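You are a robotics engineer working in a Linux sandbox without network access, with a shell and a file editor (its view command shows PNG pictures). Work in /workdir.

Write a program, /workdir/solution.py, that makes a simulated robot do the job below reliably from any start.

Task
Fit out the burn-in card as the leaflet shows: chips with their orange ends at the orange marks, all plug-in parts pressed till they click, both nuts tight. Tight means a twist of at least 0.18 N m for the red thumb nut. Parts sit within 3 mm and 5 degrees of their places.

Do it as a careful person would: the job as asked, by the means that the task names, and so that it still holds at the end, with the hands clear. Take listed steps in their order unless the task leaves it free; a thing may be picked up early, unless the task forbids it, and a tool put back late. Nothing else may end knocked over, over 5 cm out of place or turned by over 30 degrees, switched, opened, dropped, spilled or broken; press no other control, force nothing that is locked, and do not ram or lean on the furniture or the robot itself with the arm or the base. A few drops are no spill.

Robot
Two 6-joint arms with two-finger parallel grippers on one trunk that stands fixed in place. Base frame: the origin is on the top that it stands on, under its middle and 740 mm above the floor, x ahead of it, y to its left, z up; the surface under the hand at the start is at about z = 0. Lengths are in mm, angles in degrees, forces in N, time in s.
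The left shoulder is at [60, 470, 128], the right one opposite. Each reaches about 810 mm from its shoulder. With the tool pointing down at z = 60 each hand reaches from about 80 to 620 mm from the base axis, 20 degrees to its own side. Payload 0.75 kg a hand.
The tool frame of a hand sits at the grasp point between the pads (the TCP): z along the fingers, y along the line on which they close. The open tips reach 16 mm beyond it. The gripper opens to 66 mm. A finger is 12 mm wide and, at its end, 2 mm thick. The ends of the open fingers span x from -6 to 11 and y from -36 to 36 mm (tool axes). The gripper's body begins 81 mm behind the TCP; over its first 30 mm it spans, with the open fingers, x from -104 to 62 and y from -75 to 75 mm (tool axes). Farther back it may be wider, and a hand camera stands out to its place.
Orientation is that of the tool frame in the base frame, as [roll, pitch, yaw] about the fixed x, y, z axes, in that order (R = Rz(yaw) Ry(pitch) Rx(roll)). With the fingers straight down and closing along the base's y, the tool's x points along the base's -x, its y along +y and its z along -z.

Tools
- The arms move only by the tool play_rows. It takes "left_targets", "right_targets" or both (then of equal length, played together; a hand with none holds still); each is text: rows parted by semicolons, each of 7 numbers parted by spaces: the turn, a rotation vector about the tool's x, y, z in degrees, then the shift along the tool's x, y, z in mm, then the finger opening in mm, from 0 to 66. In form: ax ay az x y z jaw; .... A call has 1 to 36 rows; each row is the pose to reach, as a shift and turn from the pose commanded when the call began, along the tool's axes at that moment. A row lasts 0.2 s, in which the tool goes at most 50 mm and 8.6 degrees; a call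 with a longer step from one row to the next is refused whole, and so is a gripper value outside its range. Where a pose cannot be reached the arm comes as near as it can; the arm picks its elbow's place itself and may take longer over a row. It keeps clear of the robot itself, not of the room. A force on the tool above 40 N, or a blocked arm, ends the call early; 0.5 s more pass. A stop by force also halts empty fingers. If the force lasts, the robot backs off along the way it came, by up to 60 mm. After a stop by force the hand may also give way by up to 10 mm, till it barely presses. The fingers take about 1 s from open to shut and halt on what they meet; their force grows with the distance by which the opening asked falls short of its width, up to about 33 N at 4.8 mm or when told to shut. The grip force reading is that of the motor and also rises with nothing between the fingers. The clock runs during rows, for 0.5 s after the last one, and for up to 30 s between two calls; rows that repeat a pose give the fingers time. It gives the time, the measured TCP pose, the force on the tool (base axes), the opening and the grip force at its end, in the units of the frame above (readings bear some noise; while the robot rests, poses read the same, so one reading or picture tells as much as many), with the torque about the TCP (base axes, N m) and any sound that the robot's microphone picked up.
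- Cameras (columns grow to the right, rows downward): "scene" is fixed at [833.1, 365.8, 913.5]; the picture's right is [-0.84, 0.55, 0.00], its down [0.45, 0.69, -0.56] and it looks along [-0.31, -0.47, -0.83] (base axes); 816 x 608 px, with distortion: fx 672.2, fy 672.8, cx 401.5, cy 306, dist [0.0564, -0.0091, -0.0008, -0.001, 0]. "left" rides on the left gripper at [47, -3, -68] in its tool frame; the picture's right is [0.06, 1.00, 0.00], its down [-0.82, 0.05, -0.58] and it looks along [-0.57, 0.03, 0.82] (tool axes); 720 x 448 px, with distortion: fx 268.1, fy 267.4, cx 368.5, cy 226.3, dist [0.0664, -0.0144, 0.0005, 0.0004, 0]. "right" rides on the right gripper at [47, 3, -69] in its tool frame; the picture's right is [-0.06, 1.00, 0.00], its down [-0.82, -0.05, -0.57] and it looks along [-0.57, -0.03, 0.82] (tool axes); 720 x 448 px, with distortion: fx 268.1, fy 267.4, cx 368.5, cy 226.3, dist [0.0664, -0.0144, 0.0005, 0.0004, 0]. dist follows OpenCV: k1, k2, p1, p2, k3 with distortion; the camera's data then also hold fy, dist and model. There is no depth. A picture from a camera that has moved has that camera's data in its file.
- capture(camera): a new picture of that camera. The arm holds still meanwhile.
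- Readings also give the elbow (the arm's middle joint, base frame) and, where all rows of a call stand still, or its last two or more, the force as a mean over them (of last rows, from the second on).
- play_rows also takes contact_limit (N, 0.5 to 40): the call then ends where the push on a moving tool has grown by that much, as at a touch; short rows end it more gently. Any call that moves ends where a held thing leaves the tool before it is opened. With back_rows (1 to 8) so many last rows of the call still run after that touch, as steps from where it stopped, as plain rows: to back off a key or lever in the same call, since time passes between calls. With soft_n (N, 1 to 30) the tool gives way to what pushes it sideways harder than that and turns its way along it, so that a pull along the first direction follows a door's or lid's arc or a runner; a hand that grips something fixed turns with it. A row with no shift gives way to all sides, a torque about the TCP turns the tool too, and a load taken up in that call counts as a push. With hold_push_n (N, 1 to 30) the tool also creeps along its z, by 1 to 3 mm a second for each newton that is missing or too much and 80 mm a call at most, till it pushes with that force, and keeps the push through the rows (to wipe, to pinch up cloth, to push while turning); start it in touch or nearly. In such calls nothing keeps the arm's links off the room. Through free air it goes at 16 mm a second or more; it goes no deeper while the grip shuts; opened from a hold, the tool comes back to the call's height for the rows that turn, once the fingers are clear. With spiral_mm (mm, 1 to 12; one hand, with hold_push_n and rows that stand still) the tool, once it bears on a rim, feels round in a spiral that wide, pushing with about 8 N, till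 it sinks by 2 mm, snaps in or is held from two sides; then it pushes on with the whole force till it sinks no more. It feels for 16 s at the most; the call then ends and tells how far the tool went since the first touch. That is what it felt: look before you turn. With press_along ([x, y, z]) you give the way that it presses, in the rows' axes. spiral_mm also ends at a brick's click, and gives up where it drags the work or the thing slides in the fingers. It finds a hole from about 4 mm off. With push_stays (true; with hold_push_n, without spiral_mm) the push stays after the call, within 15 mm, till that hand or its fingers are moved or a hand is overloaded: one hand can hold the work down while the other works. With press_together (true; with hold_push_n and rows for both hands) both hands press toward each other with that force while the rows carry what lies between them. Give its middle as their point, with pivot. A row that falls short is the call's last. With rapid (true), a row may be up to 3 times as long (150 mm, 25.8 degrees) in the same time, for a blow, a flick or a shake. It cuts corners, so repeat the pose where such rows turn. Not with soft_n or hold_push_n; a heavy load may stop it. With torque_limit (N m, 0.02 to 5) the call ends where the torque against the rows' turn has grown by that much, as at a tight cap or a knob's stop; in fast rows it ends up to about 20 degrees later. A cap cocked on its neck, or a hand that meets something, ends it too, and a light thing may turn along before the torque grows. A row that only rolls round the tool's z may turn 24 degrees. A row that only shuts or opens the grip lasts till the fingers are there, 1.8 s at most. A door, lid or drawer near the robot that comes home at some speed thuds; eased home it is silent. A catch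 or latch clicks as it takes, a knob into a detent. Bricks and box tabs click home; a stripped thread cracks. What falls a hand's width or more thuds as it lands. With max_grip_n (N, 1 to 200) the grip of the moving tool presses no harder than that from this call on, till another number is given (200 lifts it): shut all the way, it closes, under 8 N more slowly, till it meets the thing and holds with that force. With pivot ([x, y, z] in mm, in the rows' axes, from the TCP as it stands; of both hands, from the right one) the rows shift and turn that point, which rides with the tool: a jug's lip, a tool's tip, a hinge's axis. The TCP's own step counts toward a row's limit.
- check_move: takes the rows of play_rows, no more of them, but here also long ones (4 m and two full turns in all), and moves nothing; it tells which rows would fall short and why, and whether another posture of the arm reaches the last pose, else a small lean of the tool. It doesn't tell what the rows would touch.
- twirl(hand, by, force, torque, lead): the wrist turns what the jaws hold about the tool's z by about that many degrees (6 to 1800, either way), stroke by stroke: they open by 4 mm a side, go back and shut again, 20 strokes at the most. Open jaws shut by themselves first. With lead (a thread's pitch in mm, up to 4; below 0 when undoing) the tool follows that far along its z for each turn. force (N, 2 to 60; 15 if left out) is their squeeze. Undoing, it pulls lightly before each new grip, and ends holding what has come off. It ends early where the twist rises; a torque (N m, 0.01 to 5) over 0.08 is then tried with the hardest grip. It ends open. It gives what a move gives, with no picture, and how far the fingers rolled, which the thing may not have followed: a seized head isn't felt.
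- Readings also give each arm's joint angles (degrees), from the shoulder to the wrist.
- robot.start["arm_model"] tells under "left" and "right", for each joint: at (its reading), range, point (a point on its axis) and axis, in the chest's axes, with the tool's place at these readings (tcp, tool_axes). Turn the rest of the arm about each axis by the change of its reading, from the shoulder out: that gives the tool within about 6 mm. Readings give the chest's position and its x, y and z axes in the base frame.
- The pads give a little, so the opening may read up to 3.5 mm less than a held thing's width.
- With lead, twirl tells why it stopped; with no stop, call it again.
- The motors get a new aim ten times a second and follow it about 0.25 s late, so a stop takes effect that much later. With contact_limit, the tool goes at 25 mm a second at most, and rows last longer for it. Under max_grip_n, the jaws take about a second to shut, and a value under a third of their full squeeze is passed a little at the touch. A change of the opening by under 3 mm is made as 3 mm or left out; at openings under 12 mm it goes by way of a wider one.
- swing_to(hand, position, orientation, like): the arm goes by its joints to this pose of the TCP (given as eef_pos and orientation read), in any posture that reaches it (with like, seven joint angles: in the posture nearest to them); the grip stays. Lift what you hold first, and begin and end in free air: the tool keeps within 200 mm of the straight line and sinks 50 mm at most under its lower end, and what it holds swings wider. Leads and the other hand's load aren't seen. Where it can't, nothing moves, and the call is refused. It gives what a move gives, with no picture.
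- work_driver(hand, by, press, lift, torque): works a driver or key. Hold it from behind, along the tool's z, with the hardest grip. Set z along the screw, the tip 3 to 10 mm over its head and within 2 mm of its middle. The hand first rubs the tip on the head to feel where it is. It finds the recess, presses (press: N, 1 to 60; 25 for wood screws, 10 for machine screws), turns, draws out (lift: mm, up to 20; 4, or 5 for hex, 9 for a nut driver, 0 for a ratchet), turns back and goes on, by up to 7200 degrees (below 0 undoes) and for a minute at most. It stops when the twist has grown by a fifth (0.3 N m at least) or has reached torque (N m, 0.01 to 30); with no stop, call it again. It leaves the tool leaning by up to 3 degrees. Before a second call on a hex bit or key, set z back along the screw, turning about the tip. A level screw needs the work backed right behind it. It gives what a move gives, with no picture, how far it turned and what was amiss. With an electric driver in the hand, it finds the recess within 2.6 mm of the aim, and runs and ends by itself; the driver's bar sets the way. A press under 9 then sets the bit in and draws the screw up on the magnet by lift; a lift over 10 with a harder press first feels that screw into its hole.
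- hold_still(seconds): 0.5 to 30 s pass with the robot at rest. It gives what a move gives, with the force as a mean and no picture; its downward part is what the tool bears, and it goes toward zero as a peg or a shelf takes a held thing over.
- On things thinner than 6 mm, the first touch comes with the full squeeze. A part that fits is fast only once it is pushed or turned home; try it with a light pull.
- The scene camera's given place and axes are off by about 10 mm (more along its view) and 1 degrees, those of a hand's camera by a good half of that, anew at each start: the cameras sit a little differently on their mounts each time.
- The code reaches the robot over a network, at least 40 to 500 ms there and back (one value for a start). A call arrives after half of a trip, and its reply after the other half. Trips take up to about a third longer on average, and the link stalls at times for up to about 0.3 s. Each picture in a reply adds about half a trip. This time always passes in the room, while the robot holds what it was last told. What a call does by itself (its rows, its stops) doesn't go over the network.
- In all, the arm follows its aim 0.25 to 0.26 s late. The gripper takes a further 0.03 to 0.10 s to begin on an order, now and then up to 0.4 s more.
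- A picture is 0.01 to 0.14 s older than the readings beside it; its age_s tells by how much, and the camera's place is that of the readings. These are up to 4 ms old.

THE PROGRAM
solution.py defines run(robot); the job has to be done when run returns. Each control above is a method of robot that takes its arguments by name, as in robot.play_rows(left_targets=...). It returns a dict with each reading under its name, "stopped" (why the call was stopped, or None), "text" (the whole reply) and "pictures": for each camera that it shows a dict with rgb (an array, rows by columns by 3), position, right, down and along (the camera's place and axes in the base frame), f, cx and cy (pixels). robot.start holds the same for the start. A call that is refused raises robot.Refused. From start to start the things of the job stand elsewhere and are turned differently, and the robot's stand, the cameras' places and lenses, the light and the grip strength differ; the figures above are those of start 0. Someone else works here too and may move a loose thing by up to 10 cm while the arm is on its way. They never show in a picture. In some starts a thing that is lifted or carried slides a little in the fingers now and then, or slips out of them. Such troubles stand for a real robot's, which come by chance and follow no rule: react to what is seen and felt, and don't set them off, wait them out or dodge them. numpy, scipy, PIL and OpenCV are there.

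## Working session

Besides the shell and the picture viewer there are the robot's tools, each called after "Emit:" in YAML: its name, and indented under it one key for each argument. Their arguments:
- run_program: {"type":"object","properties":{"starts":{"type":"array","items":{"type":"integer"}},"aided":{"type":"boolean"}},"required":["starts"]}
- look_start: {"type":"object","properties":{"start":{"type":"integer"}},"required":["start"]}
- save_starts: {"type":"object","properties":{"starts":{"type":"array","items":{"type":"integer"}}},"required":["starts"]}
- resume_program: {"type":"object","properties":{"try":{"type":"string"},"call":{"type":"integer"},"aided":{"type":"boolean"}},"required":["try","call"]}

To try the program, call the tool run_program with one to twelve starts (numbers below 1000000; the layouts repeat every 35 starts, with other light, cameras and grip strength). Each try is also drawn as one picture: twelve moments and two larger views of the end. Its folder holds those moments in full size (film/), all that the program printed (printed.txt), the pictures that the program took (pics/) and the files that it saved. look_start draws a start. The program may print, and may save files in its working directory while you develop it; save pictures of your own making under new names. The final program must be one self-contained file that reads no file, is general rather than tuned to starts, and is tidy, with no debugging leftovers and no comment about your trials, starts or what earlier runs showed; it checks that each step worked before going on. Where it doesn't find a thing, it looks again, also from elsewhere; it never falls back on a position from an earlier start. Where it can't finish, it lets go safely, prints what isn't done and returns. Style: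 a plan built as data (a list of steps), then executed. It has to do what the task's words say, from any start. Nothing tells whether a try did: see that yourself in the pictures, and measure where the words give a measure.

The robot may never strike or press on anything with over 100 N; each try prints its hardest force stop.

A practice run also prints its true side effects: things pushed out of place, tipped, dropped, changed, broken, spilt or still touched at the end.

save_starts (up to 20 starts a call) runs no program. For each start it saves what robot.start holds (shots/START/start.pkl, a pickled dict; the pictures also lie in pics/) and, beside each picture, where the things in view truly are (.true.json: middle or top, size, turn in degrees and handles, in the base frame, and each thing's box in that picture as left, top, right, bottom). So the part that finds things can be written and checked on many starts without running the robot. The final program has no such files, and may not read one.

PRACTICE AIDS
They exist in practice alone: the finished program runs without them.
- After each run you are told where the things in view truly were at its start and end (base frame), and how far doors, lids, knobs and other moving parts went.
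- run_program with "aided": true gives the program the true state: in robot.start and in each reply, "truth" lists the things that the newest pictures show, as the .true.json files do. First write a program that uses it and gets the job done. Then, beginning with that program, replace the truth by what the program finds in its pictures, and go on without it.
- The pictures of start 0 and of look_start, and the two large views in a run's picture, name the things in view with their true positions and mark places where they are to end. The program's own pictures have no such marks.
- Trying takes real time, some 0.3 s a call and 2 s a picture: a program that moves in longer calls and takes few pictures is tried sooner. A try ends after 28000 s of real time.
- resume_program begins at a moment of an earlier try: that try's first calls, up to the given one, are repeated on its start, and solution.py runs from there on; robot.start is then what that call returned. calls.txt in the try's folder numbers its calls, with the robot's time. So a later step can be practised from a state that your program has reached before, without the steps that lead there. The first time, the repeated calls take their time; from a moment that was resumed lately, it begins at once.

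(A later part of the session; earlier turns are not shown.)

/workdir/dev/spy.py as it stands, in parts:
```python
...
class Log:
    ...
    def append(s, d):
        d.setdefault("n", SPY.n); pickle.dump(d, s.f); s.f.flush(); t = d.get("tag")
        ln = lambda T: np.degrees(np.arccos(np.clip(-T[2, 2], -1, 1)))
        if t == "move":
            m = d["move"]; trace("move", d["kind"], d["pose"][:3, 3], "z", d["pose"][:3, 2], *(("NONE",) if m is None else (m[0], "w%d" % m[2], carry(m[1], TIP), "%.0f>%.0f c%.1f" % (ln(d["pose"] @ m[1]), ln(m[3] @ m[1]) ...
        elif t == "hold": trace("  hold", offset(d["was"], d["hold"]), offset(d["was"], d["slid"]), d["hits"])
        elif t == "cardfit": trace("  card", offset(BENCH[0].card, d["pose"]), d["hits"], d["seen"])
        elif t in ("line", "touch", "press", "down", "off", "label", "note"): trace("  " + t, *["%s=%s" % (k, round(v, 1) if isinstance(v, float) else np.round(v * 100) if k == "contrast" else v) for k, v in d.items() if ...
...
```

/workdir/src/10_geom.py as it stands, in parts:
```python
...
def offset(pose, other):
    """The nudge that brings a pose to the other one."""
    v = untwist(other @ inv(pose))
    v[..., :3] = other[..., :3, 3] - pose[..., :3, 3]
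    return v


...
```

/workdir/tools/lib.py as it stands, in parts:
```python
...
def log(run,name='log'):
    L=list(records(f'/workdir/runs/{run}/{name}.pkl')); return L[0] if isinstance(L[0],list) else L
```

View /workdir/start0/pics/000_scene.png

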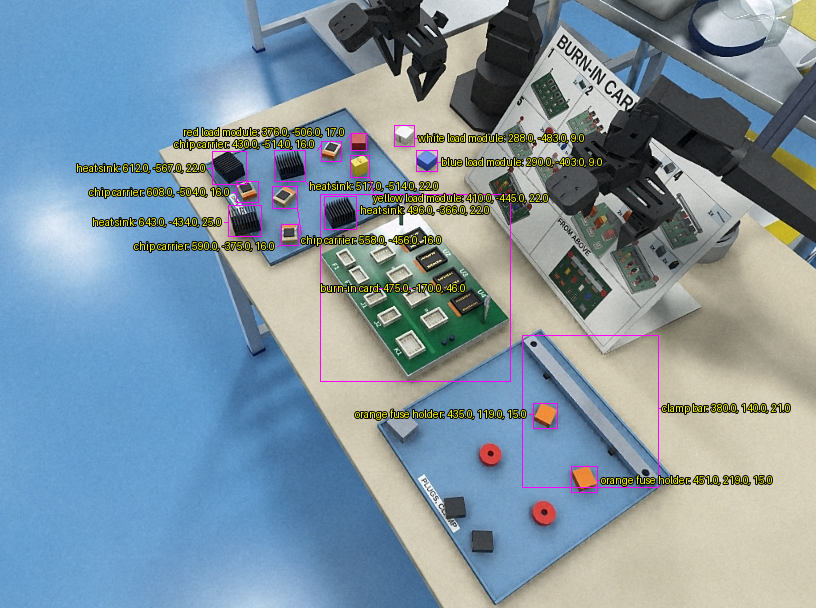

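```bash
cd /workdir && ls runs | tail -30; cat tools/lib.py | head -80; cat tools/vw.py tools/cl.py; ls tools; df -h /workdir | tail -1
```

```text
003_start5
004_start0
005_start12
005_start8
006_start8
007_start17
008_start0
009_start19
009_start4
009_start6
009_start9
010_start0
010_start19
011_start0
012_start0
012_start19
012_start4
013_start0
013_start1
013_start2
013_start6
014_start0
015_start0
016_start0
017_start0
018_start0
019_start0
020_start0
import glob,pickle,json,sys,os,time
LOG=[]
for _f in sorted(glob.glob('/workdir/src/[0-9]*.py')): exec(compile(open(_f).read(),_f,'exec'))
np.set_printoptions(precision=2,suppress=True,linewidth=200)
def shot(i): return pickle.load(open(f'/workdir/shots/{i}/start.pkl','rb'))
def truth(i):
    seen={}
    for c in ['scene','left','right']:
        for th in json.load(open(f'/workdir/shots/{i}/pics/000_{c}.true.json'))['things']: seen[(th['name'],tuple(th['centre']))]=th
    return list(seen.values())
def save(name,im): cv2.imwrite('/workdir/view/'+name+'.png',np.ascontiguousarray(im[:,:,::-1]))
def tile(T,n):
    T=list(T)
    while len(T)%n: T.append(T[0]*0)
    return np.vstack([np.hstack(T[i:i+n]) for i in range(0,len(T),n)])
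def dots(im,uv,col=(255,0,0),s=1,r=1):
    for u in np.reshape(uv,(-1,2)):
        if np.abs(u).max()<3000: cv2.circle(im,(int(((u[0]+.5)*s-.5)*16),int(((u[1]+.5)*s-.5)*16)),int(16*r),col,-1,cv2.LINE_AA,4)
    return im
def reading(r,side):
    T=shift(r[side+'_eef_pos']); T[:3,:3]=Rotation.from_euler('xyz',r[side+'_orientation'],degrees=True).as_matrix(); return T
SH={'left':np.array([60,470,128.]),'right':np.array([60,-470,128.])}
def logview(d):
    v=View(dict(rgb=cv2.imdecode(d['jpg'],1),right=X,down=Y,along=Z,position=X,f=d['focal'][0],fy=d['focal'][1],cx=d['centre'][0],cy=d['centre'][1],dist=d['dist'])); v.pose=d['pose'].copy(); v.free=cv2.imdecode(d['free'],0); return v
def records(path):
    with open(path,'rb') as f:
        while True:
            try: yield pickle.load(f)
            except EOFError: return
def log(run,name='log'):
    L=list(records(f'/workdir/runs/{run}/{name}.pkl')); return L[0] if isinstance(L[0],list) else L
from lib import *
# vw.py RUN n1,n2,... [cols] [x0 y0 x1 y1 scale]
L={d['n']:d for d in log(sys.argv[1]) if d.get('tag') in('view','scene')}
ns=[int(n) for n in sys.argv[2].split(',')]; cols=int(sys.argv[3]) if len(sys.argv)>3 else 2
T=[]
for n in ns:
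    k=min(L,key=lambda k:abs(k-n)); im=logview(L[k]).rgb
    if len(sys.argv)>4:
        x0,y0,x1,y1=map(int,sys.argv[4:8]); im=cv2.resize(im[y0:y1,x0:x1],None,fx=float(sys.argv[8]),fy=float(sys.argv[8]),interpolation=cv2.INTER_CUBIC)
    else: im=cv2.resize(im,(720,448))
    im=im.copy(); cv2.putText(im,str(k),(5,20),0,.6,(255,255,0),2); T.append(im)
save('a',tile(T,cols))
from lib import *
# cl.py RUN a b
prev=None
for d in log(sys.argv[1],'calls'):
    if int(sys.argv[2])<=d['n']<=int(sys.argv[3]):
        A=d['aims']; f=lambda v:' '.join('%6.2f'%x if abs(x)>.005 else '     .' for x in v)
        da=A[-1]-prev['aims'][-1] if prev is not None and prev['side']==d['side'] else A[-1]*np.nan
        print(d['n'],'%-14s'%d['extra'].split('<')[1][:14],len(A),'da',f(da),'|dq',f(d['q']-d['q0']),'|lag',f(A[-1]-d['q']),'| tip',np.round(carry(d['tool'],TIP),1))
    prev=d
ba.py
ba2.py
bar.py
base0.py
base1.py
cal.py
cal2.py
cal3.py
cal8.py
cl.py
det.py
ed.py
fing.py
fing2.py
fr.py
gain.py
geo.py
goals.py
grip.py
hb.py
hb2.py
ih.py
ih2.py
k.py
kin0.py
lab.py
lab2.py
lab3.py
lagfit.py
lib.py
lint.py
mf.py
ov.py
ov2.py
ov3.py
ov4.py
plan0.py
plan1.py
rec.py
st.py
t.py
t2.py
t3.py
tab.py
tr.py
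vw.py
/dev/vda        252G  3.5G   78G   5% /
```

```bash
cd /workdir && for r in runs/01[0-5]_*; do echo "$r $(grep -c 'move' $r/trace.txt 2>/dev/null) moves"; grep -n -B2 -A2 "left the tool\|slipped" $r/trace.txt 2>/dev/null | cut -c1-220; done; ls runs/013_start2
```

```text
runs/010_start0  moves
runs/010_start19  moves
runs/011_start0  moves
runs/012_start0 22 moves
runs/012_start19 43 moves
runs/012_start4 9 moves
runs/013_start0 36 moves
runs/013_start1 34 moves
runs/013_start2 47 moves
123-361 647s move heat sink [ 633.6 -241.    21.3] z [ 0.3 -0.   0.9] right w35 [-3.  0.  2.] 11>30 c1.6 [ 384.  -223.    22.2]
124-380 682s   note what=pick error=[-0.1 -0.2  0.6  0.3 -0.4 -0.3] depth=21.5
125:383 690s TEXT play_rows ['stopped in row 13 (right hand): the held thing left the tool; the commanded pose is now the measured one']
126:383 690s STOP play_rows stopped in row 13 (right hand): the held thing left the tool; the commanded pose is now the measured one
127:383 690s MISHAP the right arm was stopped: stopped in row 13 (right hand): the held thing left the tool; the commanded pose is now the measured one
128-383 690s == recover
129-390 699s == heat sink at the top of U3
runs/013_start6 28 moves
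113-316 571s move heat sink [ 657.8 -361.7   21.9] z [0.4 0.  0.9] right w35 [-3.  0.  2.] 21>45 c2.1 [ 593.  -349.    22.2]
114-342 617s   note what=pick error=[-0.2 -0.3 -2.2 -0.2 -0.2  0.1] depth=22.6
115:344 621s TEXT play_rows ['stopped in row 6 (right hand): the held thing left the tool; the commanded pose is now the measured one']
116:344 621s STOP play_rows stopped in row 6 (right hand): the held thing left the tool; the commanded pose is now the measured one
117:344 621s MISHAP the right arm was stopped: stopped in row 6 (right hand): the held thing left the tool; the commanded pose is now the measured one
118-344 621s == recover
119-351 632s == heat sink at the top of U3
--
253-762 1291s move clamp bar [328.8 192.7   6.4] z [ 0. -0.  1.] left w20 [0. 0. 2.] 44>45 c2.1 final
254-771 1308s   note what=pick error=[-0.9  0.2  0.1  0.1 -0.3  0.1] depth=7.6
255:774 1314s TEXT play_rows ['stopped in row 6 (left hand): the held thing left the tool; the commanded pose is now the measured one']
256:774 1314s STOP play_rows stopped in row 6 (left hand): the held thing left the tool; the commanded pose is now the measured one
257:774 1314s MISHAP the left arm was stopped: stopped in row 6 (left hand): the held thing left the tool; the commanded pose is now the measured one
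258-774 1314s == recover
259-780 1321s == clamp bar at the studs
runs/014_start0 0 moves
runs/015_start0 0 moves
calls.pkl
calls.txt
film
film.png
log.pkl
pics
printed.txt
solution.py
states.pkl
trace.txt
```

```bash
cd /workdir && cat > tools/holds.py <<'E'
from lib import *
for run in sys.argv[1:]:
    n=0; out=[]
    for d in log(run):
        if d.get('tag')=='hold':
            n+=1; s=offset(d['was'],d['slid']); h=d['hits']
            if h[1][0]>1.2*h[0][0]+3 and h[1][0]/max(h[1][1],1)>.45: out.append('%d %s %s'%(d['n'],d['kind'],np.round(s[[0,2,4]],1)))
    print(run,n,out)
E
cd tools && python3 holds.py 012_start0 012_start4 012_start19 013_start0 013_start1 013_start2 013_start6; cd ..; cat runs/013_start*/printed.txt | cut -c1-150
```

```text
012_start0 65 ['164 chip [1.7 0.2 5.2]', '343 chip [ 2.5 -0.9 -0.7]', '386 chip [ 1.7  0.  -0.1]', '423 chip [ 6.3 -0.6  1.1]', '428 chip [-3.7 -0.  -2. ]', '793 clamp bar [-4.   0.1 -5. ]']
012_start4 42 ['254 chip [  3.8  -4.9 -11.1]', '272 chip [-1.3  2.4 11.1]', '363 chip [ 2.9 -6.1  1.5]']
012_start19 181 ['389 heat sink [ 1.  -1.1  4.7]', '391 heat sink [ 0.2 -0.9  3.4]', '399 heat sink [0.8 3.7 0.1]', '437 heat sink [ 0.1 -1.6  6.4]', '548 heat sink [ 2.4 -6.3  3.7]', '737 heat sink [-1.9  6.6  1.4]', '1058 yellow load module [ 0.9  1.9 13.9]', '1143 red load module [-0.6 -1.2 -3.9]', '1572 blue load module [-1.  -0.9 -8.9]', '1587 blue load module [-2.2 -0.2 -9.4]', '1607 blue load module [-0.7 -0.3 -4. ]', '1629 blue load module [-1.9 -0.7 -7.3]', '1671 blue load module [-0.   2.2  6.1]', '1689 blue load module [ 0.6 -0.6  4.5]', '1794 blue load module [ 2.  -0.   6.5]']
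013_start0 94 ['1045 red load module [ 2.1 -0.3 11.5]', '1119 red load module [ -2.3  -2.6 -15.2]', '1127 red load module [ 3.   1.8 15.2]', '1135 red load module [ -2.9  -2.  -14.7]', '1289 blue load module [-0.6 -0.3  0. ]']
013_start1 102 ['519 heat sink [ 0.8 -0.1  2.9]', '950 yellow load module [-0.3  0.3 -6.5]', '1048 red load module [0.7 0.7 9.8]', '1135 red load module [ -3.2  -1.5 -15.8]', '1282 red load module [ 1.6  2.1 13.6]', '1340 red load module [ 2.4 -0.4  9.8]', '1357 red load module [ -3.3  -0.6 -14.6]', '1545 white load module [-1.   0.7 -7. ]', '1588 white load module [-2.7  0.3 -4.2]', '1648 white load module [2.  3.3 9.2]', '1682 white load module [2.3 2.  8.6]']
013_start2 234 ['1332 red load module [2.7 1.3 8.9]', '1505 white load module [2.3 0.3 8.8]', '1871 blue load module [-0.7  1.6 -5.6]', '2158 relay [-1.9  0.5 -5.6]', '2176 relay [ 6.  -5.4 17.5]', '2239 relay [-3.2  5.2 -3.7]', '2247 relay [ 1.9 -0.4  6.7]', '2377 relay [ 1.3 -0.2  7. ]', '2619 relay [-0.   0.1  3.6]', '2796 relay [ 1.4 -0.3  5.9]']
013_start6 143 ['1350 yellow load module [ 2.9  3.9 10.6]', '1359 yellow load module [ 0.3 -1.2 -0.4]', '1369 yellow load module [-0.1  0.1  0.3]', '1501 yellow load module [ -1.6  -6.1 -13.3]', '1526 red load module [-0.5  0.  -3.1]', '1585 white load module [-0.8 -1.  -6.8]']
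597  studs the clamp bar does not sit right
604  studs a part is not where it was
616  studs the clamp bar is not to be found
626  studs the clamp bar is not to be found
729 1 down row 1 steps farther than a row can; nothing moved
760 1 down row 1 steps farther than a row can; nothing moved
789 1 down row 1 steps farther than a row can; nothing moved
816 1 down row 1 steps farther than a row can; nothing moved
882 2 down row 1 steps farther than a row can; nothing moved
911 2 down row 1 steps farther than a row can; nothing moved
944 2 down row 1 steps farther than a row can; nothing moved
971 2 down row 1 steps farther than a row can; nothing moved
1315 R4 the blue load module does not click into R4
1385 R4 the blue load module does not click into R4
1587 K1 a part is not where it was
1605 K1 a part is not where it was
1631 K1 the fingers met something beside the relay
1669 K1 the fingers met something beside the relay
FAILED ['the studs', 'run the nut at S1 down', 'run the nut at S2 down', 'K1'] calls 1670 sim 3080 real 3397 cpu 111
171 U3 the fingers met something beside the chip
727 1 down row 1 steps farther than a row can; nothing moved
749 1 down row 1 steps farther than a row can; nothing moved
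771 1 down row 1 steps farther than a row can; nothing moved
793 1 down row 1 steps farther than a row can; nothing moved
865 2 down row 1 steps farther than a row can; nothing moved
891 2 down row 1 steps farther than a row can; nothing moved
909 2 down row 1 steps farther than a row can; nothing moved
930 2 down row 1 steps farther than a row can; nothing moved
1188 R2 the red load module does not click into R2
1260 R2 the red load module does not click into R2
1318 R2 the red load module does not click into R2
1391 R2 the red load module does not click into R2
1620 R3 the white load module does not click into R3
1648 R3 the left arm cannot reach that far
1664 R3 a part is not where it was
1682 R3 the left arm cannot reach that far
FAILED ['run the nut at S1 down', 'run the nut at S2 down', 'R2', 'R3'] calls 1683 sim 2643 real 3198 cpu 82
383  of U3 the right arm was stopped: stopped in row 13 (right hand): the held th
470  of U4 no hand can get at the heat sink
503  of U4 no hand can get at the heat sink
541  of U4 no hand can get at the heat sink
568  of U4 no hand can get at the heat sink
825  studs the clamp bar does not go down at the studs
909 S1 a part is not where it was
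965 S1 the thumb nut does not line up with its place
1042 1 down the fingers met something beside the nut
1060 1 down row 1 steps farther than a row can; nothing moved
1080 1 down row 1 steps farther than a row can; nothing moved
1101 1 down row 1 steps farther than a row can; nothing moved
1160 2 down row 1 steps farther than a row can; nothing moved
1178 2 down row 1 steps farther than a row can; nothing moved
1195 2 down row 1 steps farther than a row can; nothing moved
1206 2 down the fingers met something beside the nut
1400 R2 the red load module does not click into R2
1736 R3 the white load module does not click into R3
1846 R4 the fingers met something beside the blue load module
2139 K1 a part is not where it was
2396 K1 the relay does not click into K1
2611 K1 the left arm was stopped: stopped in row 4 (left hand): the force on t
2860 K1 the relay does not click into K1
on.py", line 818, in play
    raise Mishap(f"the {self.side} arm was stopped: {self.stopped}")
<run_path>.Mishap: the left arm was stopped: stopped in row 3 (left hand): the force on the tool passed its limit at 40 N (the readings are from after

FAILED ['the top of U4', 'run the nut at S1 down', 'run the nut at S2 down', 'K1'] calls 2861 sim 4838 real 6307 cpu 169
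78 U1 the fingers met something beside the chip
153 U3 the fingers met something beside the chip
344  of U3 the right arm was stopped: stopped in row 6 (right hand): the held thi
744  studs the clamp bar does not go down at the studs
774  studs the left arm was stopped: stopped in row 6 (left hand): the held thing
784  studs the clamp bar is not where it was
1047  studs the clamp bar does not line up with its place
1093 S1 the fingers met something beside the thumb nut
solution.py:2090: RuntimeWarning: invalid value encountered in arccos
  LOG.append(dict(tag="note", what="stance", side=arm.side, q=q, lean=np.degrees(np.arccos(-tool[2, 2]))))
1151 1 down row 1 steps farther than a row can; nothing moved
1172 1 down row 1 steps farther than a row can; nothing moved
1182 1 down the fingers met something beside the nut
1200 1 down row 1 steps farther than a row can; nothing moved
1268 2 down row 1 steps farther than a row can; nothing moved
1289 2 down row 1 steps farther than a row can; nothing moved
1304 2 down the fingers met something beside the nut
1329 2 down row 1 steps farther than a row can; nothing moved
1734 R3 the white load module does not click into R3
1748 R3 the fingers met something beside the white load module
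1753 R3 a part is not where it was
1767 R3 a part is not where it was
FAILED ['the studs', 'run the nut at S1 down', 'run the nut at S2 down', 'R3'] calls 1768 sim 2992 real 3500 cpu 75
```

```bash
cd /workdir/tools && cat > m.py <<'E'
from lib import *
run,a,b=sys.argv[1],int(sys.argv[2]),int(sys.argv[3])
for d in log(run):
    if a<=d['n']<=b and d.get('tag') in('measure','bar'):
        print(d['n'],d['tag'],d.get('kind'),d['was'][:3,3],offset(d['was'],d['pose']),d['hits'],round(d.get('agree',0),2))
E
python3 m.py 013_start0 590 605; python3 m.py 013_start0 1580 1670; echo; grep -n -A25 "== clamp bar" ../runs/013_start1/trace.txt | cut -c1-200 | head -40;  awk '$1>=1580 && $1<=1670' ../runs/013_start0/trace.txt | cut -c1-200; python3 vw.py 013_start0 597,1587,1605,1612 2
```

```text
597 measure clamp bar [ 413.67 -163.72   67.3 ] [ 0.28 -0.05 -0.12 -0.01 -0.02  0.07] [(22, 25), (22, 25)] 0.0
602 bar None [ 413.77 -163.55   67.  ] [ 0.4  -0.76  0.31  0.35 -0.11 -0.05] (61, 71) 0
604 measure clamp bar [ 414.18 -164.31   67.31] [-0.23  0.39 -0.17 -0.09  0.03  0.16] [(24, 25), (23, 25)] 0.0
1587 measure relay [618.2   32.08  20.28] [ 0.1  -0.16 -0.15 -0.07  0.05 -0.01] [(14, 50), (14, 50)] 0.58
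1603 measure relay [613.56  39.07  23.98] [-0.07 -0.14 -0.14 -0.08  0.11 -0.09] [(35, 50), (33, 50)] 0.82
1605 measure relay [613.49  39.05  22.83] [ 1.57  2.54 -1.79 -0.1  -0.15 -0.92] [(12, 37), (6, 38)] 0.78
1619 measure shorting plug [617.77 162.3   14.24] [ 0.94  1.01 -1.13 -0.18  0.54  1.1 ] [(36, 39), (36, 39)] 0.91
1619 measure relay [614.56  28.32  18.35] [-0.01 -0.    0.01  0.01  0.01 -0.01] [(38, 52), (38, 52)] 0.74
1621 measure relay [614.81  28.19  18.24] [-0.87  3.85  0.98  0.43  0.39  0.21] [(36, 52), (31, 52)] 0.68
1623 measure relay [614.82  28.18  18.83] [-0.14  1.6   0.27 -0.81 -0.3   0.22] [(29, 52), (29, 52)] 0.78
1645 measure relay [614.63  28.03  19.15] [ 0.05 -0.06 -0.07  0.    0.    0.06] [(41, 66), (41, 66)] 0.64
1648 measure relay [614.32  28.26  19.53] [-0.23 -0.78  0.96  0.24  0.29  0.28] [(38, 52), (38, 52)] 0.63
1651 measure relay [614.33  28.21  19.46] [-0.11 -0.69 -1.02 -0.06  0.05 -0.42] [(32, 52), (33, 52)] 0.75
1653 measure relay [614.29  28.02  19.3 ] [-0.23 -0.11 -0.76  0.05 -0.43  0.12] [(36, 52), (36, 52)] 0.62
1655 measure relay [614.34  28.22  19.31] [-0.29  2.28  0.56 -0.61 -0.25 -0.23] [(39, 52), (39, 52)] 0.82
1657 measure relay [614.37  28.17  18.83] [-0.23  2.86  0.81 -0.63 -0.28 -0.56] [(25, 52), (26, 52)] 0.83

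174:547 874s == clamp bar at the studs
175-551 880s move clamp bar [385.7 233.9  22.6] z [0. 0. 1.] left w20 [0. 0. 0.] 30>30 c1.2 final
176-558 893s   note what=pick error=[-0.7 -0.  -0.5  0.1 -0.2 -0.3] depth=8.3
177-562 903s   hold [-0.3  0.2  0.5  0.1  0.5 -0.2] [-0.3  0.2  0.5  0.1  0.6 -0.2] [(37, 44), (37, 44)]
178-562 903s   card [-1.   0.6 -1.2  0.1  0.4 -0. ] 106 113
179-569 911s   hold [ 0.1  0.1 -0.1  0.1  0.3 -0.1] [ 0.   0.1 -0.   0.1  0.4 -0.1] [(34, 44), (34, 44)]
180-569 911s   card [-0.8  0.7 -0.9  0.2  0.4  0. ] 102 108
181-578 924s   line hop=(0, 0) error=[ 0.4 -0.3 -2.7 -0.3 -0.1  0. ]
182-579 926s   touch below=9.9 error=[-0.3 -0.5 -9.9  0.1  0.7 -0.1]
183-580 926s   hold [ 0.1  0.1 -0.1 -0.  -0.2  0. ] [ 0.1  0.1 -0.2 -0.  -0.3  0. ] [(37, 44), (37, 44)]
184-580 926s   touch below=10.2 corner=8.6 error=[ -0.6   0.8 -10.2   0.1   0.8  -0. ] clicked=False
185-582 929s   note what=laid left=12.7 error=[ 0.  -0.6 10.4  0.9  1.  -0.1]
186-588 937s   hold [ 0.   0.1 -0.1 -0.1  0.4  0.2] [-0.   0.1 -0.  -0.1  0.6  0.2] [(35, 44), (35, 44)]
187-588 937s   card [-1.5  1.1 -1.   0.2  0.4 -0.1] 100 107
188-599 952s   line hop=(0, 0) error=[ 0.5  0.7  0.7 -0.2  0.1 -0. ]
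189-600 954s   touch below=6.4 error=[ 0.  -0.1 -6.4  0.1  0.6 -0.1]
190-601 954s   hold [-0.1  0.1  0.2 -0.1 -1.2  0.1] [-0.1  0.1  0.1 -0.1 -1.7  0.1] [(37, 42), (34, 42)]
191-601 954s   touch below=6.8 corner=3.0 error=[-0.4  1.4 -6.8  0.1  0.7 -0.1] clicked=False
192-602 956s   note what=laid left=24.2 error=[-0.1 -0.3 20.2  1.7  0.5 -0. ]
193-609 965s   hold [-0.2  0.2  0.4  0.2 -0.7 -0.2] [-6.4  0.2 -3.5  0.2 -0.9 -0.2] [(37, 44), (39, 44)]
194-609 965s   card [-1.7  1.4 -0.9  0.2  0.4 -0.1] 99 108
195-614 972s   line hop=(1, 0) error=[-1.6 -0.8 -1.4  1.   0.5  0.8]
196-615 974s   touch below=3.1 error=[-0.9 -0.9 -3.1  0.9  0.3  0.3]
197-616 974s   hold [-0.2  0.2  0.3  0.3 -0.6 -0.4] [-0.1  0.2  0.2  0.3 -0.9 -0.4] [(37, 44), (38, 43)]
198-616 974s   touch below=3.5 corner=1.4 error=[-1.   0.4 -3.5  0.9  0.3  0.3] clicked=False
199-621 979s   hold [-0.1  0.1  0.2  0.3 -0.1 -0.5] [-0.1  0.2  0.2  0.3 -0.  -0.5] [(35, 44), (35, 44)]
1580 2851s   press force=14 strayed=[-0.2  0.5 -1.3] read=[ 2.5  0.8 20.8] clicked=False
1581 2853s TEXT play_rows ['heard: snap']
1581 2853s   press force=18 strayed=[ 0.   0.3 -5.4] read=[ 8.9  3.7 24.1] clicked=True
1581 2853s   note what=pressed left=-0.6 clicked=True
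1584 2858s == relay at K1
1587 2868s MISHAP a part is not where it was
1587 2868s == recover
1600 2902s == relay at K1
1603 2912s   label kind=relay sharpness=[1.6 0.  0.  1.3] contrast=[0. 0. 0. 8.]
1603 2912s move relay [613.5  39.   22.8] z [-0.2  1.  -0. ] left w22 [0. 0. 0.] 60>30 c4.0 [432.  52.  23.]
1605 2920s MISHAP a part is not where it was
1605 2920s == recover
1617 2951s == relay at K1
1619 2955s   label kind=relay sharpness=[0.  0.  1.3 0. ] contrast=[0. 0. 1. 0.]
1621 2960s   label kind=relay sharpness=[0.  1.2 1.3 0. ] contrast=[ 0. 14.  1.  0.]
1621 2960s move relay [614.8  28.2  18.8] z [-0.2  1.  -0. ] left w30 [0. 3. 6.] 60>30 c4.1 [324. -36.  15.]
1631 2980s   note what=pick error=[ 2.7 -0.3 11.6 -0.6 -1.3  0.3] depth=12.5
1631 2980s MISHAP the fingers met something beside the relay
1631 2980s == recover
1642 3006s == relay at K1
1645 3016s   label kind=relay sharpness=[0.9 0.  0.  0.8] contrast=[1. 0. 0. 1.]
1648 3027s   label kind=relay sharpness=[0.9 0.9 0.  0.8] contrast=[1. 1. 0. 1.]
1651 3040s   label kind=relay sharpness=[0.9 0.9 0.  0.8] contrast=[1. 1. 2. 1.]
1653 3044s   label kind=relay sharpness=[0.9 0.9 0.  1. ] contrast=[1. 1. 2. 1.]
1655 3050s   label kind=relay sharpness=[1.8 0.9 0.  1. ] contrast=[12.  1.  2.  1.]
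1655 3050s move relay [614.4  28.2  18.8] z [-0.2  1.   0. ] left w30 [ 0. -3.  6.] 60>30 c4.1 [324. -36.  15.]
1669 3075s   note what=pick error=[ 1.8 -1.2 10.3 -0.1 -1.9 -0. ] depth=12.4
1669 3075s MISHAP the fingers met something beside the relay
1670 3080s == end
```

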